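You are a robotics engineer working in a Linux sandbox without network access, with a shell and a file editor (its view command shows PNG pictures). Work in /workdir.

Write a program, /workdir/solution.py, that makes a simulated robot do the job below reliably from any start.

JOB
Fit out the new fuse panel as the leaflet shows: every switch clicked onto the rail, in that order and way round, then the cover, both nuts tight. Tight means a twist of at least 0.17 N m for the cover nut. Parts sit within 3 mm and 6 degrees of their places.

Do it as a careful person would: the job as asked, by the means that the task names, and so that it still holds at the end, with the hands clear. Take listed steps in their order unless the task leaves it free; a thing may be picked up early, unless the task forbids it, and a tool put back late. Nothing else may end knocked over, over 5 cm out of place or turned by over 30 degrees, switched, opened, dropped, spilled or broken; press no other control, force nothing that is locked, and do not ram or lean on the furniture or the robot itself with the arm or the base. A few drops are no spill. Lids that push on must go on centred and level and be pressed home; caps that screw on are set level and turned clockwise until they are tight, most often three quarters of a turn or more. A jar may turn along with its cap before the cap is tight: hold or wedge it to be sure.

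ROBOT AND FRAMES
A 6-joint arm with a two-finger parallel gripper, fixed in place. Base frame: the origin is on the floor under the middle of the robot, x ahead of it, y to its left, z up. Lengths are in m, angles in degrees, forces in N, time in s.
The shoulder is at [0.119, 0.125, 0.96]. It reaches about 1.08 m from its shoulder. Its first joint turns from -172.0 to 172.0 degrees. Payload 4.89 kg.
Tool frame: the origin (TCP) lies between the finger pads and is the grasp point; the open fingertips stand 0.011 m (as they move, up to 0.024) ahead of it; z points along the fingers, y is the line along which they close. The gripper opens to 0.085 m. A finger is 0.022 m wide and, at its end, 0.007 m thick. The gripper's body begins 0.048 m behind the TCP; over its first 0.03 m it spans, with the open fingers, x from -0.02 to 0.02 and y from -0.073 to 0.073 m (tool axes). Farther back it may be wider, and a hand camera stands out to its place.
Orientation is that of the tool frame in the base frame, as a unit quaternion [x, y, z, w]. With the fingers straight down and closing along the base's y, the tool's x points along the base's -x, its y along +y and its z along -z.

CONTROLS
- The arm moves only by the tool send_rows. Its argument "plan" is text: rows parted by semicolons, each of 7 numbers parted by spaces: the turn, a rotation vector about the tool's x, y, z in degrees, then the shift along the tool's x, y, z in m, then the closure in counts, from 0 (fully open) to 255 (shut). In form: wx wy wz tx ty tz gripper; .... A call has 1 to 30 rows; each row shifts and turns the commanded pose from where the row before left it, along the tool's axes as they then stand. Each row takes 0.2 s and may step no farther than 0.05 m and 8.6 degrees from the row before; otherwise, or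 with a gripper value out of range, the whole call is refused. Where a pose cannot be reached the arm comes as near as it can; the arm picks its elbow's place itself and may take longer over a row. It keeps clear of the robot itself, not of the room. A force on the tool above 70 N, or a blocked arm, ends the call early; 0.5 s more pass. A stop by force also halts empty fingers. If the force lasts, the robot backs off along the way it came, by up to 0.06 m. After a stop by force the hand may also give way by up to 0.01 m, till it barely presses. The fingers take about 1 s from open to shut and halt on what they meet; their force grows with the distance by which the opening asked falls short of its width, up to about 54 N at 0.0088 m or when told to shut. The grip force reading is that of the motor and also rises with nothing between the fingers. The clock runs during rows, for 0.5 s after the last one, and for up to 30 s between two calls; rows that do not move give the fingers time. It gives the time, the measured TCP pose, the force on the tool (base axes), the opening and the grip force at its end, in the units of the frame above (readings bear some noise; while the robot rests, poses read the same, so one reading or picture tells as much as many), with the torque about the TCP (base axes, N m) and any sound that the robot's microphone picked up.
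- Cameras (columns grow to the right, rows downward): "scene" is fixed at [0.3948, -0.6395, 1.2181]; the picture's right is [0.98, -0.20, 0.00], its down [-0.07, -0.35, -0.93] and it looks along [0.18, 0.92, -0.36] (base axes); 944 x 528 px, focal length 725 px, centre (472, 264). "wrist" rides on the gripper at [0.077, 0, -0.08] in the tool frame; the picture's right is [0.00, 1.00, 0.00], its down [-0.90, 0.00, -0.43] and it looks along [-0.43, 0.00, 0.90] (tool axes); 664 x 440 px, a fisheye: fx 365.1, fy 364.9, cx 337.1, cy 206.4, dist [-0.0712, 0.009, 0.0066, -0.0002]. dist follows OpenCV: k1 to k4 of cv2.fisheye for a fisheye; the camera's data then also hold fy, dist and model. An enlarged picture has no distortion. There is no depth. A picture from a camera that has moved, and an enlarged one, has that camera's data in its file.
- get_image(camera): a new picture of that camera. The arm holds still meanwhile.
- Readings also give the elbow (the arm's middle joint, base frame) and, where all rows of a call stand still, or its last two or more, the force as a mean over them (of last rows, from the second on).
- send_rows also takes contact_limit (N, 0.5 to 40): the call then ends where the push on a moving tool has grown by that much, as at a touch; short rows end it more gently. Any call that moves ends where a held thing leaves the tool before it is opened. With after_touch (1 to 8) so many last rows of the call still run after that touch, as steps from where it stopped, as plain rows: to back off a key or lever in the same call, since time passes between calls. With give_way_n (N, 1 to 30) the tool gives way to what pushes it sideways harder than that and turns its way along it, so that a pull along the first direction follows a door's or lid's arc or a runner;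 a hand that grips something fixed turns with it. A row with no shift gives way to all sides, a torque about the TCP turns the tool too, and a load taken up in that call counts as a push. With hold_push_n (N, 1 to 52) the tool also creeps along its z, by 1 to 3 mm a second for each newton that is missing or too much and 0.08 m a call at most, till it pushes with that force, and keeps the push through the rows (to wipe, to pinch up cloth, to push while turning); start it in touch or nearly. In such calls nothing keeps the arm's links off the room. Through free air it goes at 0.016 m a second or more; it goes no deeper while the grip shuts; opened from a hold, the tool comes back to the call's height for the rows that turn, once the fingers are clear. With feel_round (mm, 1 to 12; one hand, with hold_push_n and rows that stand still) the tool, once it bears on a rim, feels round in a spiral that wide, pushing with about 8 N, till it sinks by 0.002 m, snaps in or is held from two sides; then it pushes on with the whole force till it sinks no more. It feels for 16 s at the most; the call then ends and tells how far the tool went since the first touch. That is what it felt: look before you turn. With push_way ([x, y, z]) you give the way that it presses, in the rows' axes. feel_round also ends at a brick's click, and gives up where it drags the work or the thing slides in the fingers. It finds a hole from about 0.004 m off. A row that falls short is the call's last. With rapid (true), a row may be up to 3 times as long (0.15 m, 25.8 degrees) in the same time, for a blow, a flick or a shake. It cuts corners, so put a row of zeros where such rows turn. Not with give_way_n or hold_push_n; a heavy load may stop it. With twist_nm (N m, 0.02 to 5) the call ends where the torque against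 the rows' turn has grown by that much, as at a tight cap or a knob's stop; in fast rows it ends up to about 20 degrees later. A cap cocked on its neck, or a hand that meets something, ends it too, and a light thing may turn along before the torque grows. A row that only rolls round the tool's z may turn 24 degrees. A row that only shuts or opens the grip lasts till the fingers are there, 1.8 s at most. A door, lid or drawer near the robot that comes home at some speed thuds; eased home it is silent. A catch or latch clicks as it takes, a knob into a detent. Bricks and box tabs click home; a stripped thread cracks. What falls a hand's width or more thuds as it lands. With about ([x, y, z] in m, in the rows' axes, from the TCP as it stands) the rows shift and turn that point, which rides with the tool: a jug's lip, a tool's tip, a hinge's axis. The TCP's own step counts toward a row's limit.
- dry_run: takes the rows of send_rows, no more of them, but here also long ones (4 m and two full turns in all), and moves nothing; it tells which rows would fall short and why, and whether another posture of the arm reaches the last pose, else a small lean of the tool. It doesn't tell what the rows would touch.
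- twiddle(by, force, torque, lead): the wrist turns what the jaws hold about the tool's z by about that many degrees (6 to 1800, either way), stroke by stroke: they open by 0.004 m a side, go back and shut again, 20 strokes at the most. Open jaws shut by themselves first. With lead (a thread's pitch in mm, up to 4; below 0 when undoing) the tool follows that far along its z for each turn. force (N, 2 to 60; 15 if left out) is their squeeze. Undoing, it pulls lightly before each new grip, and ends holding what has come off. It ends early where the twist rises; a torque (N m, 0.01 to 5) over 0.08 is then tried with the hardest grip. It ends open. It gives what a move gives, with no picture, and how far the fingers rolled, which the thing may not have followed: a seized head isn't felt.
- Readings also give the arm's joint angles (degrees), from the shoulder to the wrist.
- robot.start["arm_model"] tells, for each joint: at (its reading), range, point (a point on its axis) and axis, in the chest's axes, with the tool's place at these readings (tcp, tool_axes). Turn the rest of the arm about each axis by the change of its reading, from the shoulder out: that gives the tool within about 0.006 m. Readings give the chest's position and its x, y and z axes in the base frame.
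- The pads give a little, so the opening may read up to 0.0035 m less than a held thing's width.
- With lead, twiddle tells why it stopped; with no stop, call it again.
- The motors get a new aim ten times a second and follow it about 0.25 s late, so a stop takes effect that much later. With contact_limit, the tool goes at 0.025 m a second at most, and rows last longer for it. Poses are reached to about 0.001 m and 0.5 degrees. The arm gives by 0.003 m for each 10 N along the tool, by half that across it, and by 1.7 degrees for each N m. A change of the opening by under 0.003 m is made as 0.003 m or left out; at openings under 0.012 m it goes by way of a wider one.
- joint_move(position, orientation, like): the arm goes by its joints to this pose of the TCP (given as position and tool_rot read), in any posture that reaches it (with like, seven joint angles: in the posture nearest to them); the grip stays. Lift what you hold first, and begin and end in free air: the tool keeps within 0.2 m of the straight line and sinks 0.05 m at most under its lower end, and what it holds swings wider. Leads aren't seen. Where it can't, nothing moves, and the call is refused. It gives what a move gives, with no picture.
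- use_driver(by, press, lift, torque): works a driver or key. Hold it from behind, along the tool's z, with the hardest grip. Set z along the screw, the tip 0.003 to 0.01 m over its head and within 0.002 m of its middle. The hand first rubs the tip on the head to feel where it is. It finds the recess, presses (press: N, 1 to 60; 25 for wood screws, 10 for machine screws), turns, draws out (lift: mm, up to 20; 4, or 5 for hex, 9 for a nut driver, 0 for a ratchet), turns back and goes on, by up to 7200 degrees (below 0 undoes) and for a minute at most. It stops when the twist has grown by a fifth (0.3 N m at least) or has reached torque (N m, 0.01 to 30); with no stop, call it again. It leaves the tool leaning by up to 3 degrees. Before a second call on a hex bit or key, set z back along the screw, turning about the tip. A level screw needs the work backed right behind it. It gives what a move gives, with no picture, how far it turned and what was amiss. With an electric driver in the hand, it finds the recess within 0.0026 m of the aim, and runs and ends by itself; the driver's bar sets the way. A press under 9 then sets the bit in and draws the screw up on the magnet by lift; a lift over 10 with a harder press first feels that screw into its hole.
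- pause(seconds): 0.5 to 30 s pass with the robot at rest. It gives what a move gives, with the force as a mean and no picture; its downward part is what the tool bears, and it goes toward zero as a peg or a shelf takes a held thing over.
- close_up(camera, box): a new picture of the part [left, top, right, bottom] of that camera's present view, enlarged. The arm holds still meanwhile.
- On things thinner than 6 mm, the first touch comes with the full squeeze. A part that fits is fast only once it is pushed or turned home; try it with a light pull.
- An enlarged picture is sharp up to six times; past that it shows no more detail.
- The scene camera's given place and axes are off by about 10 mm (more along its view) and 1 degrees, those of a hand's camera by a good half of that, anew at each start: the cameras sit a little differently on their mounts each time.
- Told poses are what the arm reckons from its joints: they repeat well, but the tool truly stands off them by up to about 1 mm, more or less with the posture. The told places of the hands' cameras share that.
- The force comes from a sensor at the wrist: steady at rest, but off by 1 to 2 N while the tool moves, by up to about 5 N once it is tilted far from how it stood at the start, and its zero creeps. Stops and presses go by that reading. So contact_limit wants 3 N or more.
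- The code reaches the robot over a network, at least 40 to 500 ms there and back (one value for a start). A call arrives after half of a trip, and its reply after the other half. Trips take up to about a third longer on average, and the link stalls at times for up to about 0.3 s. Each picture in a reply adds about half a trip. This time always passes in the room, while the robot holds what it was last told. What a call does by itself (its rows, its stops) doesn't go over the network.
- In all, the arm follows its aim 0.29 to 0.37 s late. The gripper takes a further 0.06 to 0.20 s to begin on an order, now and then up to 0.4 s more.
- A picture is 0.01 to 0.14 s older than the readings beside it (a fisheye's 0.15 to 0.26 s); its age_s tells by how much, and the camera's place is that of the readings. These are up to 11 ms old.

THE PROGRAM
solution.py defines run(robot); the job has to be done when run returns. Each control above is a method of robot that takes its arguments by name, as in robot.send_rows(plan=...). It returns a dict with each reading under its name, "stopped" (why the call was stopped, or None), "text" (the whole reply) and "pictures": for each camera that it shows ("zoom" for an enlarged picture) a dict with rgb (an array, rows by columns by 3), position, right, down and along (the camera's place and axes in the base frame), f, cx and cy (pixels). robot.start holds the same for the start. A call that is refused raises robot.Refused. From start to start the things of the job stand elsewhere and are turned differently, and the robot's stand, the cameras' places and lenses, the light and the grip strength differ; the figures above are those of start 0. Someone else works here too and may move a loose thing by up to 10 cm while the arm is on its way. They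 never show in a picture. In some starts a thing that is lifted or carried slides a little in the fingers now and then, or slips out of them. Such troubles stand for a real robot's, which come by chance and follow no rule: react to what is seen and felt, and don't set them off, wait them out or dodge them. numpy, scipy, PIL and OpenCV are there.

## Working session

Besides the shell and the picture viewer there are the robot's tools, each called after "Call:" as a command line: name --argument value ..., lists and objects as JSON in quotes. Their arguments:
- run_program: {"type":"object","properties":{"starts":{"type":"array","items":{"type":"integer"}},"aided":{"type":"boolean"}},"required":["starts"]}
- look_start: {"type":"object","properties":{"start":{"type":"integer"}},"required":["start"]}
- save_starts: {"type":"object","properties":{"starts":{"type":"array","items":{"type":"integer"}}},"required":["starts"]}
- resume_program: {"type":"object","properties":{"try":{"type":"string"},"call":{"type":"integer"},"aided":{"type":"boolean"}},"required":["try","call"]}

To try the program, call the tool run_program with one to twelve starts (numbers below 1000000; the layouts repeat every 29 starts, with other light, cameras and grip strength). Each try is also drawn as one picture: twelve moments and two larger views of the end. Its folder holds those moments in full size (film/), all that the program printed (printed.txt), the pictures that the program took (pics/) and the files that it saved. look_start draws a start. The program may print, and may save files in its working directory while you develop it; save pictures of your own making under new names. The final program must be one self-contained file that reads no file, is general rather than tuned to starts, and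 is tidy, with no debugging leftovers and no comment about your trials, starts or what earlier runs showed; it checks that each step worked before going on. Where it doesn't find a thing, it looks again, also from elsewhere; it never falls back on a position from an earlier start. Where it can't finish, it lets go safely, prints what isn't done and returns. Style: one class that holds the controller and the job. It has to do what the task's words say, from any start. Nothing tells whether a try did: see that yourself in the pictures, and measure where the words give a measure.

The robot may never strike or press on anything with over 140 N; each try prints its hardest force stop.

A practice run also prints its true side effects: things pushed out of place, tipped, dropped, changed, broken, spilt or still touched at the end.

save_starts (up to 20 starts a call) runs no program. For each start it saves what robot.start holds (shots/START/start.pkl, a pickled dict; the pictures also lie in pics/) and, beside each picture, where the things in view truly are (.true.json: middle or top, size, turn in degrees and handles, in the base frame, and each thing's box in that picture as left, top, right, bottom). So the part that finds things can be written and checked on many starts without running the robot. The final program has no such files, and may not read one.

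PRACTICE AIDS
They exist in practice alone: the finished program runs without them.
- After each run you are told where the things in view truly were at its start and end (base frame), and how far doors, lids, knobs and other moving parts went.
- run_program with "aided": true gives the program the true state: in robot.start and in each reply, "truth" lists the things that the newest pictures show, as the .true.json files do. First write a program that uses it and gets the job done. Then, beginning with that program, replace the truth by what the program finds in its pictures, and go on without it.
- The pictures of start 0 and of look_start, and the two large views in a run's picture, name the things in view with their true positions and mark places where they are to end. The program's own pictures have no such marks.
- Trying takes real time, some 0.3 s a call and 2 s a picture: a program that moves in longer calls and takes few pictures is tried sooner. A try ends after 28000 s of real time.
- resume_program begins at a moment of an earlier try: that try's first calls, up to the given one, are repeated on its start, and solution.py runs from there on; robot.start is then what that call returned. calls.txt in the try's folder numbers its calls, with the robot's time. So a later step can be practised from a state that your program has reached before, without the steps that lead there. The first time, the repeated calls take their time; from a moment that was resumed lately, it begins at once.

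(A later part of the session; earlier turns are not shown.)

```bash
cd /workdir; ls; wc -l src/*; cat harness.py; cat solution.py
```

```text
__pycache__
ab.py
dev.py
harness.py
layouts.py
lib.py
m2.py
m3.py
m4.py
measure.py
montage.py
pics
runs
shots
show.py
solution.py
src
start0
summ.py
tmp
  214 src/a_geom.py
  240 src/b_shapes.py
  301 src/c_vision.py
  755 src/d_job.py
 1510 total
# development wrapper: logs to log.txt in the run folder, saves views and state snapshots
import glob,pickle,time,traceback,builtins,copy,os,json
for _f in sorted(glob.glob('/workdir/src/[a-d]_*.py')): exec(compile(open(_f).read(),_f,'exec'))
np.set_printoptions(precision=2,suppress=True,linewidth=200)
LOG=open('log.txt','a',buffering=1)
def log(*a): builtins.print(*a,file=LOG)
def print(*a): builtins.print(*a); log('PRINT',*a)
_fit=fit
FITLOG=[False]; QUIET=[0]; FITS=open('fits.pkl','ab')
def fit(thing,pose,views,slack,*a,**k):
    r=_fit(thing,pose,views,slack,*a,**k)
    if FITLOG[0] and r[2]:
        nm={id(BREAKER):'brk',id(DOUBLE):'dbl',id(NUT):'nut',id(COVER):'cov',id(LEAFLET):'leaf'}.get(id(thing),'box')
        pickle.dump(dict(n=views[0].n,nm=nm,thing=thing if nm=='box' else None,pose=pose,slack=slack,a=a,k=k,r=r,by=FITLOG[0]),FITS); FITS.flush()
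        log('      fit',nm,'sup %.2f n %d'%r[1:],unscrew(inv(pose)@r[0]))
    return r
class Counter:
    def __init__(s,r): s.r=r; s.n=0; s.start=r.start; s.Refused=r.Refused; s.open_from=None
    def __getattr__(s,k):
        f=getattr(s.r,k)
        def g(**kw):
            s.n+=1
            if s.open_from is not None and k=='send_rows':
                rows=kw['plan'].split('; '); i,c=s.open_from
                kw['plan']='; '.join(r if j<len(rows)-i else r.rsplit(' ',1)[0]+' %d'%c for j,r in enumerate(rows))
            return f(**kw)
        return g
def packed(views): return [SimpleNamespace(**{**vars(v),'rgb':cv2.imencode('.png',v.rgb.astype('u1'))[1]}) for v in views]
class Dev(PanelFitter):
    drops={}        # step name -> where to open the fingers on the carry to the box: 'box', 'any'
    def __init__(s,robot):
        PanelFitter.__init__(s,Counter(robot)); s.stock=0; s.step=None
        s.rng=np.random.default_rng(int(os.getcwd().split('start')[-1].split('_')[0])+1000*int(os.getcwd().split('/')[-1][:3]))
    def rel(s,T): return T if s.box is None else inv(s.box)@T
    def state(s): return {k:v for k,v in vars(s).items() if k not in('robot','reply','drops','rng')}
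    def inject(s,poses):
        how=s.drops.pop(s.step)
        P=np.array([s.rel(p)[:3,3] for p in poses]); ok=np.flatnonzero((abs(P[:,0])<190)&(abs(P[:,1])<100) if how=='box' else np.ones(len(P),bool))
        ok=ok[np.r_[True,norm(np.diff(P[ok],axis=0),axis=1)>8]]
        i=max(int(s.rng.choice(ok)),1); part=s.held; grip=s.grip
        log('INJECT',s.step,P[i].round())
        if i>25: PanelFitter.send(s,poses[:i-25]); poses=poses[i-25:]; i=25
        s.held=None; s.robot.open_from=(len(poses[:i+3])-i+1,int(255*(1-(grip.width+14)/85)))
        try: PanelFitter.send(s,poses[:i+3])
        finally: s.robot.open_from=None
        s.held=part; PanelFitter.send(s,[s.aim]*2)
    def send(s,poses,**k):
        if s.held and s.step in s.drops and len(poses)>6 and not k and abs(s.rel(poses[-1])[0,3])<150 and abs(s.rel(poses[-1])[1,3])<70 and norm((poses[0]-poses[-1])[:2,3])>50: s.inject(poses)
        try: return PanelFitter.send(s,poses,**k)
        finally:
            r=s.reply; T=s.rel(s.tool); R=np.eye(3) if s.box is None else s.box[:3,:3]
            if not QUIET[0] or r['stopped'] or 'out of reach' in r['text']: log('  #%d t%.0f'%(s.robot.n,r['time']),len(poses),k or '',T[:3,3].round(1),'lag',((s.tool[:3,3]-s.aim[:3,3])@R).round(1),unscrew(s.tool@inv(s.aim))[3:]@R,'F',(s.force@R).round(1),'w%.1f'%s.opening,r.get('heard',''),(r['stopped'] or '')[:50],'SHORT' if 'out of reach' in r['text'] else '','M%.2f'%r['moment'][2] if 'twist_nm' in k else '')
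    def picture(s):
        v=PanelFitter.picture(s); v.n=s.robot.n; v.tool=s.tool
        pickle.dump(packed([v])[0],open('view%d.pkl'%v.n,'wb'))
        return v
    def look_from(s,poses):
        QUIET[0]+=1
        try: return PanelFitter.look_from(s,poses)
        finally: QUIET[0]-=1
    def look_about(s,spot):
        views=PanelFitter.look_about(s,spot)
        pickle.dump(([v.n for v in views],s.state(),spot),open('about%d.pkl'%s.robot.n,'wb')); log('ABOUT #%d'%s.robot.n,len(views),place(inv(s.box),spot).round())
        return views
    def snapshot(s,tag): pickle.dump(s.state(),open('state_%s_%d.pkl'%(tag,s.robot.n),'wb'))
    def restore(s,path):
        path=glob.glob(path)[0]; d=pickle.load(open(path,'rb')); vars(s).update(d); s.robot.n=int(path[:-4].split('_')[-1])
        for p in s.loose+s.fitted: p.shape=shape_of(p.kind)
    def attempt(s,name,step):
        s.step=name
        if name in s.skip: return True
        s.snapshot(name.replace(' ','-')); log('STEP #%d'%s.robot.n,name)
        return PanelFitter.attempt(s,name,step)
    skip=()
    def adopt(s,guesses,views,least):
        n=len(s.loose); t=time.time(); PanelFitter.adopt(s,guesses,views,least)
        log('   adopt %.0fs'%(time.time()-t),[(p.kind,s.rel(p.pose)[:3,3].round().tolist(),*([] if s.lies_flat(p) else [p.pose[2,:3].round(2).tolist()])) for p in s.loose[n:]])
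    def inspect(s,part,view):
        k=part.kind; before=part.pose
        r=PanelFitter.inspect(s,part,view)
        log('   inspect',r,k,part.kind,{a:round(float(b),2) for a,b in label_misfits(part.shape,part.pose,[view],s.world(part)).items()},'print %.0f %.0f'%(print_contrast(part.pose,view),print_contrast(part.pose@part.shape.twin,view)))
        pickle.dump(dict(n=view.n,pose=part.pose,kind=part.kind,others=s.world(part)),open('inspect.pkl','ab'))
        return r
    def take_stock(s,views):
        t=time.time(); s.stock+=1
        pickle.dump(([v.n for v in views],s.state()),open('stock%d.pkl'%s.stock,'wb'))
        PanelFitter.take_stock(s,views)
        log('STOCK %.1fs'%(time.time()-t),'mount',unscrew(s.mount),'box',s.box[:3,3],'missing',s.missing())
def _wrap(name,fits=False,snap=False):
    base=getattr(PanelFitter,name)
    def f(s,*a,**k):
        if snap: s.snapshot(name)
        log(name.upper(),'#%d'%s.robot.n,*[getattr(x,'kind',x) for x in a if isinstance(x,(int,str)) or hasattr(x,'kind')]); t=time.time()
        old=FITLOG[0]; FITLOG[0]=fits and name
        try: r=base(s,*a,**k)
        finally: FITLOG[0]=old
        if name=='plan_move': log('   plan %.1fs'%(time.time()-t),*(('width',r[0].width,'grip',unscrew(r[0].tool),'goal',unscrew(s.rel(r[1]))) if r else ['NONE']))
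        if name=='measure_held': log('   slide',unscrew(s.in_hand@s.grip.tool),r)
        if name=='in_place': log('   in place',r)
        return r
    setattr(Dev,name,f)
_wrap('recover',snap=True)
for n in('reach','grasp','set_down','plan_move','press_home','let_go'): _wrap(n)
for n in('confirm','sight','measure_held','in_place'): _wrap(n,fits=True)
def resume(robot,path,drops={}):
    d=Dev(robot); d.restore('/workdir/runs/'+path); d.drops=dict(drops); at=d.step; names=[]
    real=Dev.attempt; Dev.attempt=lambda s,name,step:names.append(name) or True
    _p=builtins.print; builtins.print=lambda *a,**k:None
    try: PanelFitter.run(d)
    finally: Dev.attempt=real; builtins.print=_p
    d.skip=tuple(names[:names.index(at)])
    if 'recover' in path:
        d.step=at; d.recover()
    d.run()
exec(open('/workdir/harness.py').read())
def run(robot):
    s=Dev(robot); s.restore('/workdir/runs/035_start26/state_starting-the-right-nut_584.pkl'); side=1
    def over_stud(box, yaw, x, y, height):
        spot = place(box, [STUD_X * side + x, y, STUD_TOP + height])
        return shift(*spot) @ turn(z=yaw) @ DOWN @ shift(*-s.in_hand[:3, 3])
    s.fetch('nut')
    wound = min(range(0, 360, 5), key=lambda yaw: abs(roll_of(over_stud(s.box, yaw, 0, 0, 0)) + 163))
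    s.travel(over_stud(s.box, wound, 0, 0, 25))
    s.move(over_stud(s.sight(), wound, 0, 0, 5))
    for x,y in ((0,0),(1.5,0),(0,1.5),(-1.5,0),(0,-1.5),(.8,.8),(2,-1)):
        s.bring(over_stud(s.sight(), wound, x, y, 4)); above=s.tool[2,3]; log('TRY',x,y)
        s.nudge(shift(z=-15), 1.5, contact_limit=4)
        log('TRY touch',round(above-s.tool[2,3],1))
        t=s.reply['time']
        try: s.send([s.aim]*4,hold_push_n=8,feel_round=3)
        except RuntimeError as e: log('TRY error')
        log('TRY felt',round(above-s.tool[2,3],1),s.rel(s.tool)[:3,3],s.force,round(s.reply['time']-t,1),s.reply['stopped'],'|',s.reply['text'][:300].replace('\n',' / '))
        s.aim=s.tool
        s.nudge(shift(z=above - s.tool[2, 3] + 3)); s.mend_aim()
```

```bash
cd /workdir; cat src/a_geom.py src/b_shapes.py
```

```text
"""Fits out the fuse panel: ten switches onto the rail, the cover, two nuts.

Lengths are in mm, angles in degrees, forces in N. A pose is a 4 x 4 matrix in the base frame.
A block is the matrix that maps the cube [-1, 1]^3 onto a box; solids are stacks of blocks.
"""
from contextlib import suppress
from functools import cache, partial
from itertools import islice, product
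from types import SimpleNamespace

import cv2
import numpy as np
from numpy.linalg import inv, norm
from scipy.ndimage import gaussian_filter, gaussian_filter1d
from scipy.optimize import least_squares, linear_sum_assignment
from scipy.spatial.transform import Rotation


def changed(record, **fields):
    return SimpleNamespace(**{**vars(record), **fields})


# ---------------------------------------------------------------- geometry

def shift(x=0.0, y=0.0, z=0.0):
    pose = np.eye(4)
    pose[:3, 3] = x, y, z
    return pose


def turn(x=0.0, y=0.0, z=0.0):
    """The pose of a rotation vector."""
    pose = np.eye(4)
    pose[:3, :3] = cv2.Rodrigues(np.radians([x, y, z]))[0]
    return pose


def screw(six):
    """The pose of a shift and a rotation vector."""
    return shift(*six[:3]) @ turn(*six[3:])


def unscrew(pose):
    return np.r_[pose[:3, 3], Rotation.from_matrix(pose[:3, :3]).as_rotvec(degrees=True)]


def place(pose, points):
    return np.asarray(points, float) @ pose[:3, :3].T + pose[:3, 3]


def heading(vector):
    return np.degrees(np.arctan2(vector[1], vector[0]))


def wrap(angle):
    return (angle + 180) % 360 - 180


def block(x0, x1, y0, y1, z0, z1):
    size = np.abs([x1 - x0, y1 - y0, z1 - z0, 2]) / 2
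    return shift((x0 + x1) / 2, (y0 + y1) / 2, (z0 + z1) / 2) @ np.diag(size)


def beam(start, end, side, radius):
    """The block round a link from start to end; side is a unit vector across it."""
    along = (end - start) / norm(end - start)
    box = shift(*(start + end) / 2)
    box[:3, :3] = np.c_[along * (norm(end - start) / 2 + radius), side * radius,
                        np.cross(along, side) * radius]
    return box


def grown(blocks, margin):
    blocks = blocks.copy()
    blocks[:, :3, :3] *= 1 + margin / norm(blocks[:, :3, :3], axis=1, keepdims=True)
    return blocks


def corners(blocks):
    cube = np.array(list(product((-1, 1), (-1, 1), (-1, 1), (1,))), float)
    return (cube @ blocks.transpose(0, 2, 1))[..., :3].reshape(-1, 3)


def lowest(blocks):
    return (blocks[:, 2, 3] - np.abs(blocks[:, 2, :3]).sum(1)).min()


def clearance(these, those, enough=60.0):
    """The smallest gap between two solids, by separating axes; below zero where they overlap."""
    extent = [np.abs(solid[:, :3, :3]).sum(2) for solid in (these, those)]
    apart = np.abs(these[:, None, :3, 3] - those[None, :, :3, 3]) - extent[0][:, None] - extent[1]
    i, j = np.nonzero(apart.max(2) < enough)
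    if not len(i):
        return enough
    a, b = these[i, :3, :3], those[j, :3, :3]
    ua, ub = a.transpose(0, 2, 1), b.transpose(0, 2, 1)
    axes = np.concatenate([ua, ub, np.cross(ua[:, :, None], ub[:, None]).reshape(-1, 9, 3)], 1)
    axes /= norm(axes, axis=2, keepdims=True) + 1e-9
    between = np.abs(axes @ (these[i, :3, 3] - those[j, :3, 3])[..., None])[..., 0]
    gap = between - np.abs(axes @ a).sum(2) - np.abs(axes @ b).sum(2)
    gap[norm(axes, axis=2) < 0.5] = -np.inf
    return min(enough, gap.max(1).min())


def inside(points, blocks):
    """Which points lie in one of the blocks."""
    within = np.zeros(len(points), bool)
    for back in inv(blocks):
        within |= (np.abs(place(back, points)) < 1).all(1)
    return within


def hidden(points, eye, blocks):
    """Which points the blocks hide from the eye; a point on a block's own edge isn't hidden."""
    if not len(blocks):
        return np.zeros(len(points), bool)
    if len(blocks) > 1 and len(blocks) * len(points) > 30000:        # by halves, to save memory
        return hidden(points, eye, blocks[::2]) | hidden(points, eye, blocks[1::2])
    back = inv(blocks)
    limit = (1 - 0.25 / norm(blocks[:, :3, :3], axis=1))[:, None]
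    start = points @ back[:, :3, :3].transpose(0, 2, 1) + back[:, None, :3, 3]
    way = (back[:, :3, :3] @ eye + back[:, :3, 3])[:, None] - start + 1e-12
    a, b = (-limit - start) / way, (limit - start) / way
    enter, leave = np.minimum(a, b).max(2), np.maximum(a, b).min(2)
    return (np.minimum(leave, 1) > np.maximum(enter, 0)).any(0)


# ---------------------------------------------------------------- the robot

DOWN = turn(y=180)                                   # fingers down, closing along y
CAMERA = shift(77, 0, -80) @ turn(y=-25.4) @ turn(z=90)
SHOULDER = np.array([60.0, 0.0, 960.0])
UPPER_ARM, FOREARM, WRIST_SIDE, WRIST_AHEAD, HAND_LENGTH = 425.0, 392.2, 133.5, 100.0, 242.0
ROLL_LIMIT = 171.0
WIDEST = 85.0
APPROACH = 60.0                                      # the straight way in to a grip


def fingertip(opening):
    """How far the fingertips stand ahead of the TCP."""
    return np.interp(opening, (0, 28, 40, 52, 64, 75, 85), (24, 23.7, 22.6, 20.7, 18, 14.8, 11))


@cache
def hand_blocks(opening, way_in=0.0):
    """The hand, camera last; with way_in, all that it sweeps as it comes in from that far."""
    half, tip, wide = opening / 2, fingertip(opening), 64 + opening / 7
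    spans = [(-width, width, side * (half + inner), side * (half + outer), tip - far, tip - near)
             for side in (-1, 1) for width, inner, outer, far, near in
             ((11, 0, 7, 38, 0), (8, 0, 14, 38, 5), (15, 0, 21, 46, 29), (18, -8, 34, 66, 42))]
    spans += [(-20, 20, -wide, wide, -100, -48), (-39, 39, -39, 39, -300, -98),
              (-57, -30, -20, 20, -128, -83), (38, 103, -16, 16, -130, -82)]
    return np.array([block(*span[:4], span[4] - way_in, span[5]) for span in spans])


def posture(tool):
    """The last joint's angle and the links' blocks for a tool pose; None if it is out of reach."""
    wrist = tool[:3, 3] - HAND_LENGTH * tool[:3, 2] - SHOULDER
    if norm(wrist[:2]) < 2 * WRIST_SIDE:
        return None
    pan = np.arctan2(wrist[1], wrist[0]) - np.arcsin(WRIST_SIDE / norm(wrist[:2]))
    out, side = np.array([np.cos(pan), np.sin(pan), 0]), np.array([-np.sin(pan), np.cos(pan), 0])
    ahead = np.cross(tool[:3, 2], side)
    if norm(ahead) < 0.35:
        return None
    ahead /= norm(ahead)
    knee = wrist - WRIST_AHEAD * ahead
    end = knee - WRIST_SIDE * side
    if not 250 < norm(end) < 803 or ahead @ out < 0.2:
        return None
    roll = np.degrees(np.arctan2(tool[:3, 0] @ np.cross(ahead, tool[:3, 2]), -tool[:3, 0] @ ahead))
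    if abs(roll) > ROLL_LIMIT + 2:
        return None
    rise = np.arctan2(end[2], end @ out) + np.arccos(
        (UPPER_ARM ** 2 + end @ end - FOREARM ** 2) / (2 * UPPER_ARM * norm(end)))
    if pan > np.radians(30) and rise > np.radians(103):     # the elbow would meet the body
        return None
    elbow = UPPER_ARM * (np.cos(rise) * out + [0, 0, np.sin(rise)])
    links = [beam(elbow, end, side, 58), beam(end, knee, ahead, 45), beam(knee, wrist, side, 42)]
    return SimpleNamespace(roll=roll, stretch=norm(end), links=shift(*SHOULDER) @ np.array(links))


def roll_of(tool):
    """The last joint's angle for a tool pose; infinite if it is out of reach."""
    return getattr(posture(tool), 'roll', np.inf)


def lean_and_yaw(tool):
    """Splits a tool pose into a lean (a level rotation vector) and a yaw of the hanging tool."""
    axis = np.cross([0, 0, -1], tool[:3, 2])
    lean = axis / (norm(axis) + 1e-12) * np.degrees(np.arctan2(norm(axis), -tool[2, 2]))
    return lean, heading((turn(*-lean) @ tool @ DOWN)[:3, 0])


def glide(start, goal, step=45.0):
    """Reachable poses on the straight way to the goal, turning as the last joint allows."""
    (lean0, yaw0), (lean1, yaw1) = lean_and_yaw(start), lean_and_yaw(goal)
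    move, short = goal[:3, 3] - start[:3, 3], wrap(yaw1 - yaw0)
    for swing in (short, short - np.copysign(360, short)):
        count = int(max(norm(move) / step, np.hypot(norm(lean1 - lean0), swing) / 7.5)) + 1
        poses = [shift(*start[:3, 3] + t * move) @ turn(*lean0 + t * (lean1 - lean0))
                 @ turn(z=yaw0 + t * swing) @ DOWN for t in np.arange(1, count + 1) / count]
        arms = [posture(pose) for pose in poses]
        if all(arms):
            rolls = [arm.roll for arm in [posture(start)] + arms if arm]
            if np.abs(np.diff(rolls)).max(initial=0) < 90:
                return poses
    return None


def viewpoint(target, distance, yaw, slant):
    """The tool pose whose camera looks at the target, slant off the vertical."""
    eye = shift(*target) @ turn(z=yaw) @ DOWN @ turn(y=-slant) @ turn(z=90) @ shift(z=-distance)
    return eye @ inv(CAMERA)


# ---------------------------------------------------------------- the things

ORDER = ('red', 'black', 'grey', 'grey', 'blue', 'blue', 'orange', 'green', 'yellow', 'green')
LABELS = {'red': (0.96, 0.35, 0.35), 'black': (0.41, 0.41, 0.41), 'grey': (0.55, 0.57, 0.59),
          'blue': (0.35, 0.50, 0.86), 'orange': (1.12, 0.64, 0.35), 'green': (0.40, 0.68, 0.42),
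          'yellow': (1.11, 0.98, 0.40)}  # as shares of the body's white
WIDE = ('red', 'black')                 # the main switch and the earth trip take two ways each
WAY = 18.2                              # pitch along the rail
BOARD, FLOOR, SEAT, RAIL_TOP, STOP_TOP, RIM = 11.0, 16.6, 17.5, 22.6, 44.8, 65.9
STUD_X, STUD_TOP = 135.0, 83.0
SHOULDER_TOP, NOSE_TOP, LEVER_TOP = 47.0, 69.0, 77.0
UPRIGHT, SIDE, END = np.eye(4), turn(y=90), turn(x=90)       # how a part may rest


def loop(points):
    return list(zip(points, points[1:] + points[:1]))


def rectangle(x0, x1, y0, y1, z):
    return loop([(x0, y0, z), (x1, y0, z), (x1, y1, z), (x0, y1, z)])


def circle(x, y, z, radius, sides=12):
    """Short chords that touch the circle in their middles."""
    angles = np.arange(sides) * 2 * np.pi / sides
    outer = radius / np.cos(np.pi / sides)
    return loop([(x + outer * np.cos(a), y + outer * np.sin(a), z) for a in angles])


def prism(profile, half):
    """The edges of a (y, z) profile drawn out along x."""
    ends = [[(x, y, z) for y, z in profile] for x in (-half, half)]
    return loop(ends[0]) + loop(ends[1]) + list(zip(*ends))


def cylinder(x, y, z0, z1, radius):
    return [shift(x, y) @ turn(z=a) @ block(-0.92 * radius, 0.92 * radius, -0.38 * radius,
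                                           0.38 * radius, z0, z1) for a in (0, 45, 90, 135)]


def shape(edges, blocks, spacing, lines=(), twin=turn(z=180), drop=0.0):
    """A thing as points along its edges and thin dark lines, and as a solid.

    twin is the change of pose after which it looks much the same; drop is how far above the
    table it may be let go.
    """
    points, tangents, is_line = [], [], []
    for index, (a, b) in enumerate(np.array(list(edges) + list(lines), float)):
        count = max(1, int(norm(b - a) / spacing))
        points += [a + (b - a) * (i + 0.5) / count for i in range(count)]
        tangents += [(b - a) / norm(b - a)] * count
        is_line += [index >= len(edges)] * count
    blocks = np.array(blocks)
    low, high = corners(blocks).min(0), corners(blocks).max(0)
    return SimpleNamespace(points=np.array(points), tangents=np.array(tangents), blocks=blocks,
                           is_line=np.array(is_line), middle=(low + high) / 2,
                           radius=norm(high - low) / 2, twin=twin, drop=drop)


def joined(things, poses):
    """Several shapes as one, with the middle of the first."""
    whole = SimpleNamespace(**vars(things[0]))
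    pairs = list(zip(things, poses))
    whole.points = np.concatenate([place(pose, thing.points) for thing, pose in pairs])
    whole.tangents = np.concatenate([thing.tangents @ pose[:3, :3].T for thing, pose in pairs])
    whole.blocks = np.concatenate([pose @ thing.blocks for thing, pose in pairs])
    whole.is_line = np.concatenate([thing.is_line for thing in things])
    return whole


def switch_shape(ways):
    """Origin under the middle, x along the rail, the lever towards -y."""
    half = ways * WAY / 2 - 0.27
    body = [(-41.5, 0), (-18, 0), (-18, 5), (18, 5), (18, 0), (41.5, 0), (41.5, SHOULDER_TOP),
            (-41.5, SHOULDER_TOP)]
    nose = [(-22.5, SHOULDER_TOP), (22.5, SHOULDER_TOP), (22.5, NOSE_TOP), (-22.5, NOSE_TOP)]
    lever = [(-17.5, NOSE_TOP), (-11.5, NOSE_TOP), (-11.5, LEVER_TOP), (-17.5, LEVER_TOP)]
    edges = prism(body, half) + prism(nose, half - 0.25) + prism(lever, half - 1.3)
    for x, y in product(WAY * (np.arange(ways) - (ways - 1) / 2), (-32, 32)):
        edges += circle(x, y, SHOULDER_TOP, 3.5, 8)
    blocks = [block(-half, half, -41.5, 41.5, 5, SHOULDER_TOP),
              block(-half, half, -41.5, -18, 0, 6), block(-half, half, 18, 41.5, 0, 6),
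              block(0.25 - half, half - 0.25, -22.5, 22.5, SHOULDER_TOP - 1, NOSE_TOP),
              block(1.3 - half, half - 1.3, -17.5, -11.5, NOSE_TOP - 1, LEVER_TOP)]
    switch = shape(edges, blocks, 3.0)
    switch.half = half
    return switch


def box_shape():
    """Origin on the table under the middle, x from the first way to the last."""
    edges = (rectangle(-155, 155, -70, 70, RIM) + rectangle(-152.2, 152.2, -67.2, 67.2, RIM)
             + rectangle(-175, 175, -80, 80, BOARD))
    blocks = [block(-175, 175, -80, 80, 0, BOARD), block(-155, 155, -70, 70, 1, FLOOR),
              block(-110, 110, -17.2, 17.2, FLOOR - 1, RAIL_TOP)]
    lines = []
    for s in (-1, 1):
        edges += [((-105, 17.2 * s, RAIL_TOP), (105, 17.2 * s, RAIL_TOP))]
        edges += rectangle(109.8 * s, 116.9 * s, -22, 22, STOP_TOP)
        lines += [((WAY * i, 24 * s, FLOOR), (WAY * i, 62 * s, FLOOR)) for i in range(-5, 6)]
        blocks += [block(-155, 155, 67.2 * s, 70 * s, BOARD, RIM),
                   block(152.2 * s, 155 * s, -70, 70, BOARD, RIM),
                   block(109.8 * s, 116.9 * s, -22, 22, FLOOR - 1, STOP_TOP),
                   block(128 * s, 142 * s, -7, 7, FLOOR - 1, RIM),
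                   block(132.5 * s, 137.5 * s, -2.5, 2.5, RIM - 1, STUD_TOP)]
    return shape(edges, blocks, 5.0, lines)


def cover_shape():
    """Origin under the middle, the label bar towards +y."""
    edges = (rectangle(-155, 155, -70, 70, 3) + rectangle(-110.2, 110.2, -23.3, 23.3, 3)
             + prism([(39, 3), (53, 3), (53, 19), (39, 19)], 108.5))
    blocks = [block(-108.5, 108.5, 39, 53, 2, 19)]
    for s in (-1, 1):
        edges += circle(STUD_X * s, 0, 3, 3.3)
        blocks += [block(-155, 155, 23.3 * s, 70 * s, 0, 3),
                   block(110.2 * s, 155 * s, -70, 70, 0, 3)]
    return shape(edges, blocks, 5.0)


def nut_shape():
    """Origin under the middle: a knurled barrel on a narrower foot."""
    edges = (circle(0, 0, 14, 11.07, 36) + circle(0, 0, 2.9, 11.5, 36) + circle(0, 0, 0, 8.8, 24)
             + circle(0, 0, 14, 2.84, 14) + circle(0, 0, 0, 2.84, 14))
    blocks = cylinder(0, 0, 2.9, 14, 11.9) + [turn(z=a) @ block(-6.2, 6.2, -6.2, 6.2, 0, 4) for a in (0, 45)]
    return shape(edges, blocks, 3.0, twin=shift(z=14) @ turn(x=180), drop=2.5)


def leaflet_shape():
    """Origin on the table at the middle of the sheet's lower edge; it leans back towards +y."""
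    lean = shift(z=6) @ turn(x=60)
    edges = [place(lean, edge) for edge in rectangle(-210, 210, 0, 297, 0)]
    return shape(edges, [lean @ block(-210, 210, 0, 297, -4, 0), block(-210, 210, 1, 193, 0, 5)], 10.0)


BREAKER, DOUBLE = switch_shape(1), switch_shape(2)
BOX, COVER, NUT, LEAFLET = box_shape(), cover_shape(), nut_shape(), leaflet_shape()


def resting(thing, rotation):
    """The pose, so turned, in which a shape rests on z = 0 with its middle over the origin."""
    x, y, _ = place(rotation, thing.middle)
    return shift(-x, -y, -min(lowest(rotation @ thing.blocks), *place(rotation, thing.points)[:, 2])) @ rotation


def tilts(thing, step):
    """All the ways in which a shape may lean after a fall, but for those of its twin."""
    limit = 50 if thing is COVER else 90 if thing is NUT else 180
    rings = [(lean, 1 if thing is NUT else max(1, round(180 * np.sin(np.radians(lean)) / step)))
             for lean in np.linspace(0, limit, round(limit / step) + 1)]
    return [turn(y=lean) @ turn(z=180 * i / count) for lean, count in rings for i in range(count)]


def shape_of(kind):
    return {'nut': NUT, 'cover': COVER}.get(kind, DOUBLE if kind in WIDE else BREAKER)


def slot_of(index):
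    """The pose in the box of the switch with this place in the order."""
    ways = [2 if kind in WIDE else 1 for kind in ORDER]
    return shift(WAY * (sum(ways[:index]) + ways[index] / 2 - 6), 0, SEAT)


# ---------------------------------------------------------------- grips

def grip_at(tips, width, merit=0.0, spare=9):
    """A grip with the fingertips at this pose in a thing's frame, opened by spare on the way in."""
    return SimpleNamespace(tool=tips @ shift(z=-fingertip(width)), width=width, opening=width + spare,
                           merit=merit)


def fitting_grips(kind):
    """The grips from straight above in which a thing can be fitted."""
    if kind == 'nut':
        return [grip_at(shift(z=6) @ turn(z=yaw) @ DOWN, 24) for yaw in range(0, 360, 20)]
    if kind == 'cover':
        return [grip_at(shift(0, 46, 5.5) @ turn(z=yaw) @ DOWN, 14) for yaw in (0, 180)]
    aside = 0 if kind in WIDE else 4.5          # keeps the fingers off the switch to the left
    return [grip_at(shift(aside, 0, SHOULDER_TOP + 1.8) @ turn(z=yaw) @ DOWN, 45, merit)
            for yaw, merit in ((0, 0.5), (180, 0.0))]


@cache
def moving_grips(kind, cramped):
    """Grips for moving a thing: a list for each way of coming at it, the firmest first.

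    Those for cramped places open less, and make do with less of the pads, on any side.
    """
    thing = shape_of(kind)
    if kind == 'cover':
        faces = [(shift(x, 46, 11.5), 14, 14, 7.5, 150) for x in ((-80, -40, 0, 40, 80) if cramped else (0,))]
    elif kind == 'nut':
        faces = [(shift(z=9) @ turn(z=yaw), 24, 2, 6, 20) for yaw in range(0, 180, 30)]
        faces += [(shift(z=7) @ turn(x=90), 14, 8, 8, 100)]
    else:
        faces = [(shift(z=58), 45, thing.half, 11, 130),
                 (shift(z=46) @ turn(z=90), 2 * thing.half, 22, 23, 250)]
        faces += [(shift(0, y, 23.5) @ turn(x=90), 47, thing.half, 9.5, 160) for y in (-32, 32)]
    if cramped and kind in ORDER:
        faces += [(shift(0, y, 26) @ turn(z=90), 2 * thing.half, 13, 21, 250) for y in (-28, 0, 28)]
    groups = []
    for (frame, width, half_x, half_z, ample), angle in product(faces, range(0, 360, 10)):
        face = np.array(list(product(np.arange(1 - half_x, half_x, 2), [0],
                                     np.arange(1 - half_z, half_z, 2))))
        x, _, z = place(inv(turn(y=angle) @ DOWN), face).T
        options = []
        for depth in range(-10, 15, 2):
            shares = [((4 * ((np.abs(x - side) < 11) & (z < depth)).sum() - abs(side) / 4) / ample, side)
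                      for side in range(-18, 19, 3)]
            grips = (grip_at(frame @ turn(y=angle) @ DOWN @ shift(side, 0, depth), width, min(share, 2) - 2,
                             5 if cramped else 9)
                     for share, side in sorted(shares, reverse=True) if share > (0.55 if cramped else 1))
            options += islice((grip for grip in grips if clearance(
                grip.tool @ shift(z=1.3) @ hand_blocks(grip.opening, APPROACH), thing.blocks, 2) > 1.4),
                None if cramped or kind == 'nut' else 1)
        options.sort(key=lambda grip: -grip.merit)
        if options:
            groups += [options, [changed(grip, tool=grip.tool @ turn(z=180)) for grip in options]]
    return groups


def from_above(pose, grip):
    """Whether this grip on a thing at this pose comes from above and keeps clear of z = 0."""
    tool = pose @ grip.tool
    return tool[2, 2] < -0.5 and lowest(tool @ hand_blocks(grip.width)) > 1.4


@cache
def ways_to_set_down(kind, cramped):
    """The poses in which a thing may rest, upright last, each with the grips that can leave it so."""
    thing = shape_of(kind)
    if kind in ORDER:
        rotations = [SIDE, inv(SIDE)] + [END, inv(END)] * cramped
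    else:
        rotations = [SIDE @ turn(z=spin) for spin in range(0, 360, 30)] + [NUT.twin] if kind == 'nut' else []
    rests = [resting(thing, rotation) for rotation in rotations + [UPRIGHT]]
    return [(rest, [[grip for grip in group if from_above(shift(z=thing.drop) @ rest, grip)]
                    for group in moving_grips(kind, cramped)]) for rest in rests]
```

```bash
cd /workdir; cat src/c_vision.py
```

```text
# ---------------------------------------------------------------- vision

NOTHING = np.zeros((0, 4, 4))


def make_view(picture, hand):
    """A pinhole picture with its camera's pose and the blocks of the hand in front of it."""
    told = shift(*np.array(picture['position']) * 1000)
    axes = np.c_[picture['right'], picture['down'], picture['along']]
    told[:3, :3] = Rotation.from_matrix(axes).as_matrix()
    lens = np.array([[picture['f'], 0, picture['cx'] - 0.5], [0, picture['f'], picture['cy'] - 0.5],
                     [0, 0, 1]])
    return SimpleNamespace(rgb=np.ascontiguousarray(picture['rgb'], np.uint8), told=told, pose=told,
                           lens=lens, hand=hand)


def project(view, points):
    ray = place(inv(view.pose), points) @ view.lens.T
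    return (ray[..., :2] / np.maximum(ray[..., 2:], 1e-3)).astype(np.float32)


def sample(view, points):
    """The colours at an array of points (rows, columns, 3)."""
    return np.float32(cv2.remap(view.rgb, project(view, points), None, cv2.INTER_LINEAR,
                                borderMode=cv2.BORDER_REPLICATE))


def softened(view, blur):
    """The picture blurred and on a log scale, so that edges count alike in light and shade."""
    return np.log(cv2.GaussianBlur(np.float32(view.rgb), (0, 0), blur) + 25)


def in_sight(view, points, blocks):
    pixels = project(view, points)
    seen = ((pixels > 3) & (pixels < np.array(view.rgb.shape[1::-1]) - 4)).all(1)
    seen[seen] = ~hidden(points[seen], view.pose[:3, 3], np.concatenate([blocks, view.hand]))
    return seen


def edge_candidates(view, thing, pose, reach, others):
    """For each edge point in sight, the strongest edges that the picture shows to either side."""
    points, tangents = place(pose, thing.points), thing.tangents @ pose[:3, :3].T
    rays = points - view.pose[:3, 3]
    normals = np.cross(rays / norm(rays, axis=1, keepdims=True), tangents)
    use = in_sight(view, points, np.concatenate([pose @ thing.blocks, others]))
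    use &= norm(normals, axis=1) > 0.35
    if use.sum() < 8:
        return None
    points, tangents, normals = points[use], tangents[use], normals[use]
    normals /= norm(normals, axis=1, keepdims=True)
    pixel = np.median(rays[use] @ view.pose[:3, 2]) / view.lens[0, 0]
    blur = max(0.7 * pixel, 0.15, reach / 45)
    across = np.arange(-int(reach / blur * 1.5) - 4, int(reach / blur * 1.5) + 5) * blur / 1.5
    strip = points[:, None] + across[:, None] * normals[:, None]
    profile = np.mean([sample(view, strip + t * max(pixel, 0.3) * tangents[:, None])
                       for t in (-1.5, -0.5, 0.5, 1.5)], 0)
    step = norm(gaussian_filter1d(profile, 1.5, axis=1, order=1), axis=2) * 2.6
    dip = gaussian_filter1d(profile.mean(2), max(1.5, 0.5 / blur), axis=1)
    dip = np.maximum(gaussian_filter1d(profile.mean(2), 4 + 1.5 / blur, axis=1) - dip, 0) * 2
    contrast = np.where(thing.is_line[use, None], dip, step)
    before, here, after = contrast[:, :-2], contrast[:, 1:-1], contrast[:, 2:]
    peak = np.where((here > before) & (here >= after), here, 0)
    fine = (before - after) / np.minimum(2 * (before - 2 * here + after), -1e-6)
    best = np.argsort(-peak, axis=1)[:, :7]
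    strength = np.take_along_axis(peak, best, 1)
    offsets = np.take_along_axis(across[1:-1] + fine.clip(-1, 1) * blur / 1.5, best, 1)
    faint = np.clip(np.take_along_axis(profile.mean(2)[:, 1:-1], best, 1) / 8, 5, 14)
    weights = strength ** 2 / (strength ** 2 + faint ** 2)
    return points, normals, offsets, weights, np.full(len(points), pixel)


def fit(thing, pose, views, slack, others=NOTHING, frame=None, grain=0.25):
    """Moves a shape, by about slack (three shifts, three turns, in the frame), onto its edges.

    Returns the pose, the share of the edge points in sight that the pictures bear out, and
    their number. grain is how closely the edges are expected to agree.
    """
    frame = shift(*place(pose, thing.middle)) if frame is None else frame
    slack = np.maximum(slack, 1e-3)
    wide = 1.5 * (slack[:3].max() + np.radians(slack[3:].max()) * thing.radius)
    total, support, count = np.zeros(6), 0.0, 0
    for first, reach in ((True, wide), (False, min(wide, 2.5)), (False, 0)):
        found = [edge_candidates(view, thing, pose, reach + 3 * grain + 1, others) for view in views]
        if not any(found):
            return pose, 0.0, 0
        points, normals, offsets, weights, pixels = map(np.concatenate, zip(*filter(None, found)))
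        normals = normals @ frame[:3, :3]
        rows = np.c_[normals, np.radians(np.cross(place(inv(frame), points), normals))]
        tight = np.maximum(0.8 * pixels, grain)[:, None]

        def agreement(moves, width, every=1):
            miss = offsets[::every] - (moves @ rows[::every].T)[..., None]
            return weights[::every] * np.maximum(1 - (miss / (2.5 * width[::every])) ** 2, 0) ** 2

        def settle(move, widths):
            for width in widths:
                votes = agreement(move, np.maximum(tight, width))
                aims = (votes * offsets).sum(1) / (votes.sum(1) + 1e-9)
                pull = rows.T * votes.max(1) / np.maximum(tight[:, 0], width) ** 2 / 4
                move = np.linalg.solve(pull @ rows + np.diag(slack ** -2.0),
                                       pull @ aims - total / slack ** 2)
            return move

        starts, coarse = np.zeros((1, 6)), reach / 9
        if first:
            tries = np.random.default_rng(0).uniform(-1.2, 1.2, (1500, 6)) * slack
            merit = agreement(tries, np.maximum(tight, coarse), len(rows) // 200 + 1).max(2).mean(1)
            starts = np.r_[starts, tries[np.argsort(-merit)[:6]]]
        moves = np.array([settle(start, coarse * np.array([1, 1, 0.7, 0.5, 0.3, 0.2, 0, 0]))
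                          for start in starts])
        merit = agreement(moves, tight).max(2).mean(1)
        best = np.argmax(merit - 0.004 * (((total + moves) / slack) ** 2).sum(1))
        pose = frame @ screw(moves[best]) @ inv(frame) @ pose
        total, support, count = total + moves[best], merit[best], len(rows)
    return pose, support, count


def open_sight(view, blocks):
    """A picture that is 1 where neither the hand nor the blocks stand in the way, else 0."""
    rows, columns = view.rgb.shape[:2]
    u, v = np.meshgrid(np.arange(3, columns, 8), np.arange(3, rows, 8))
    far = place(view.pose, np.c_[u.ravel(), v.ravel(), np.ones(u.size)] @ inv(view.lens).T * 3000)
    clear = ~hidden(far, view.pose[:3, 3], np.concatenate([blocks, view.hand]))
    clear = cv2.erode(clear.reshape(u.shape).astype(np.float32), np.ones((3, 3)), borderValue=0)
    return cv2.resize(clear, (columns, rows), interpolation=cv2.INTER_NEAREST)


def make_scan(frame, size, cell, top=0):
    """A level grid, centred in the frame, on which to seek things that rest up to top above it.

    Its edges(level) are to tell, from 0 to 1000, how clear an edge there is in each of eight
    directions and each cell, over the grid's whole depth from that level up.
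    """
    corner = frame @ shift(-size[0] / 2, -size[1] / 2)
    return SimpleNamespace(frame=corner @ np.diag([cell, cell, cell, 1]), cell=cell, edges=None,
                           shape=(int(top / cell) + 1, int(size[1] / cell), int(size[0] / cell)))


def view_scan(views, frame, size, cell, hiding=NOTHING):
    """A scan of the edges that the views show, where the hiding blocks aren't in their way."""
    scan, layers = make_scan(frame, size, cell), []
    for view in views:
        pixel = (view.pose[2, 3] - frame[2, 3]) / view.lens[0, 0]
        layers.append((softened(view, 0.35 * cell / pixel), open_sight(view, hiding)))

    @cache
    def edges(level):
        total, seen = np.zeros((8, *scan.shape[1:]), np.float32), 0.25
        for view, pair in zip(views, layers):
            plane = view.lens @ (inv(view.pose) @ scan.frame @ shift(z=level))[:3, [0, 1, 3]]
            image, clear = (cv2.warpPerspective(layer, plane, scan.shape[:0:-1], flags=cv2.INTER_LINEAR
                                                | cv2.WARP_INVERSE_MAP) for layer in pair)
            dx, dy = cv2.Scharr(image, -1, 1, 0) / 16, cv2.Scharr(image, -1, 0, 1) / 16
            cos, sin, power = (cv2.transform(a * b, np.ones((1, 3)) / 3) for a, b in
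                               ((dx + dy, dx - dy), (2 * dx, dy), (np.hypot(dx, dy),) * 2))
            for k, angle in enumerate(np.arange(8, dtype=np.float32) * np.pi / 4):
                along = cos * np.cos(angle) + sin * np.sin(angle)
                total[k] += np.maximum(-2 * along - power, 0) / (power + 0.02) * clear
            seen = seen + clear
        cross = cv2.getStructuringElement(cv2.MORPH_CROSS, (3, 3))
        return np.array([cv2.dilate(layer, cross).ravel() for layer in 1000 * total / seen], np.uint16)

    scan.edges = edges
    return scan


def edge_cloud(views, heights):
    """Rows of x, y, z and heading for the edge points, at these heights, that the views agree on."""
    soft = [changed(view, rgb=softened(view, 1.2)) for view in views]
    cloud = [np.zeros((0, 4))]
    for view in soft:
        dx, dy = (cv2.Scharr(view.rgb, -1, *order) for order in ((1, 0), (0, 1)))
        edges = cv2.Canny(np.int16(1000 * dx), np.int16(1000 * dy), 300, 600, L2gradient=True)
        v, u = (index[::4][:30000] for index in np.nonzero(edges * open_sight(view, NOTHING)))
        if not len(u):
            continue
        channel = np.hypot(dx[v, u], dy[v, u]).argmax(1)
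        across = np.c_[dx[v, u, channel], dy[v, u, channel], np.zeros(len(u))]
        across /= norm(across, axis=1, keepdims=True)
        eye, back = view.pose[:3, 3], view.pose[:3, :3] @ inv(view.lens)
        rays = (np.c_[u, v, np.ones(len(u))][:, None] + np.arange(-6, 7, 2)[:, None] * across[:, None]) @ back.T
        rays /= rays[..., 2:]

        def profiles(other, height):
            colours = sample(other, eye + rays * (height - eye[2]))
            return (colours - colours.mean(1, keepdims=True)).reshape(len(u), -1)

        own, votes = profiles(view, 0), np.zeros((len(heights), len(u)))
        for (k, height), other in product(enumerate(heights), soft):
            if other is not view:
                seen = profiles(other, height)
                votes[k] += np.maximum(2 * (own * seen).sum(1) / (own ** 2 + seen ** 2).sum(1), 0) ** 4
        points = eye + rays[:, 3] * (heights[votes.argmax(0)] - eye[2])[:, None]
        along = np.cross(np.cross(rays[:, 3], np.cross(across, [0, 0, 1]) @ back.T), [0, 0, 1])
        cloud.append(np.c_[points, heading(along.T)][votes.max(0) > (len(views) - 1) / 3])
    return np.concatenate(cloud)


def cloud_scan(cloud, frame, size, cell, top):
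    """A scan of the edges in a cloud of edge points."""
    scan = make_scan(frame, size, cell, top)
    cells = np.c_[(cloud[:, 3] / 22.5 + 0.5) % 8, place(inv(scan.frame), cloud[:, :3])[:, ::-1] + 0.5]
    bins = [np.arange(count + 1) for count in (8, scan.shape[0] + int(260 / cell), *scan.shape[1:])]
    density = gaussian_filter(np.histogramdd(cells, bins)[0].astype(np.float32), (0.6, 0.7, 0.7, 0.7),
                              mode=('wrap', 'constant', 'constant', 'constant'))
    maps = np.uint16(1000 * density / (density + 0.045 * cell))
    scan.edges = lambda level: maps[:, level:level + scan.shape[0]].reshape(8, -1)
    return scan


def sweep(thing, rest, scan, count, turn_range=360):
    """The likeliest poses in the scan, with scores, for a shape that rests so, by its upper edges."""
    points, tangents = place(rest, thing.points), thing.tangents @ rest[:3, :3].T
    upper = (np.abs(tangents[:, 2]) < 0.75) & ~thing.is_line
    for x, y in product((-1500, 1500), repeat=2):
        upper &= ~hidden(points, np.array([x, y, 10000.0]), rest @ thing.blocks)
    chosen = np.flatnonzero(upper)[np.linspace(0, upper.sum() - 1, 64).astype(int)]
    points, headings = points[chosen] / scan.cell, heading(tangents[chosen].T)
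    stacks = [scan.edges(max(round(level), 0)) for level in points[:, 2]]
    reach = int(norm(points[:, :2], axis=1).max()) + 2
    margin = reach * (scan.shape[2] + 1)
    size = np.prod(scan.shape) - 2 * margin
    best, best_yaw = np.zeros(size, np.uint16), np.zeros(size, np.float32)
    for yaw in np.arange(0, turn_range, np.degrees(1.8 / reach)):
        offsets = np.round(place(turn(z=yaw), points)).astype(int) @ [1, scan.shape[2], 0] + margin
        score = np.zeros(size, np.uint16)
        for stack, k, at in zip(stacks, np.round((headings + yaw) / 22.5).astype(int) % 8, offsets):
            score += stack[k, at:at + size]
        best_yaw[score > best] = yaw
        np.maximum(best, score, out=best)
    best, best_yaw = (np.pad(values, margin).reshape(scan.shape) for values in (best, best_yaw))
    found, apart = [], int(12 / scan.cell)
    for _ in range(count):
        k, j, i = np.unravel_index(best.argmax(), scan.shape)
        pose = scan.frame @ shift(i, j, k) @ np.diag([1 / scan.cell] * 3 + [1])
        found.append((best[k, j, i] / 64000, pose @ turn(z=best_yaw[k, j, i]) @ rest))
        best[:, max(j - apart, 0):j + apart + 1, max(i - apart, 0):i + apart + 1] = 0
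    return found


def mount_and_box(sightings, box):
    """The camera's error on its mount and the box's pose, from (view, box as it sees it) pairs."""
    def unpack(x):
        return screw(x[:6]), shift(*x[6:9]) @ turn(z=x[9])

    def misses(x):
        mount, guess = unpack(x)
        middle = shift(*BOX.middle)
        errors = [unscrew(inv(guess @ middle) @ view.told @ mount @ inv(view.pose) @ seen @ middle)
                  for view, seen in sightings]
        return np.r_[(np.array(errors) / [0.5, 0.5, 0.5, 0.15, 0.15, 0.08]).ravel(),
                     x[:6] / [8, 8, 15, 1, 1, 1]]

    result = least_squares(misses, np.r_[np.zeros(6), box[:3, 3], heading(box[:3, 0])],
                           loss='soft_l1')
    return *unpack(result.x), np.median(np.abs(result.fun))


def colour_at(thing, pose, spots, views, others):
    """The median colour of these spots of a shape in each view that shows enough of them."""
    points, colours = place(pose, spots), []
    for view in views:
        seen = in_sight(view, points, np.concatenate([pose @ thing.blocks, others]))
        colours.append(np.median(sample(view, points[None, seen])[0], 0) if seen.sum() > 5
                       else np.full(3, np.nan))
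    return np.array(colours)


def is_brass(pose, views, others):
    """Whether what looks like a nut at this pose has a nut's colour."""
    spots = [(radius * np.cos(a), radius * np.sin(a), z) for a in np.arange(12) * np.pi / 6
             for radius, z in ((7.5, -0.2), (12.1, 6), (12.1, 11), (7.5, 14.2))]
    red, _, blue = colour_at(NUT, pose, spots, views, others).T
    return ((red - blue) > 0.38 * red).any()


def label_misfits(thing, pose, views, others):
    """How far a part's label is in colour from each kind of its shape; all 0 if it isn't seen."""
    if thing is NUT or thing is COVER:
        return {'nut' if thing is NUT else 'cover': 0.0}
    across = np.linspace(2.5 - thing.half, thing.half - 2.5, 5)
    label = (list(product(across, (-20, 0, 11, 13, 15, 17, 19, 20), [NOSE_TOP + 0.3]))
             + list(product(across, (-17.8, -11.2), (72, 75)))
             + list(product(across, (-15.5, -13.5), [LEVER_TOP + 0.3])))
    body = (list(product(across, (-39, -26, 26, 39), [SHOULDER_TOP + 0.3])) if pose[2, 2] > 0.7 else
            list(product((-thing.half, thing.half), np.linspace(-35, 35, 5), (15, 35)))
            + list(product(across, (-41.5, 41.5), (15, 35))))
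    shares = np.log((colour_at(thing, pose, label, views, others) + 1)
                    / (colour_at(thing, pose, body, views, others) + 1))
    shares = shares[np.isfinite(shares).all(1)]
    vividness = np.array([[0.7], [0.85], [1], [1.15], [1.3]])         # cameras differ in it
    return {kind: (np.median(shares, 0) - vividness * np.log(colour)).std(1).min() if len(shares) else 0.0
            for kind, colour in LABELS.items() if shape_of(kind) is thing}


def print_contrast(pose, view):
    """How much a switch's label varies where the print should be, opposite the lever."""
    spots = np.stack(np.meshgrid(np.linspace(-4.5, 4.5, 30), np.linspace(4, 8, 8), [NOSE_TOP]), -1)
    return sample(view, place(pose, spots[:, :, 0])).mean(2).std(1).mean()
```

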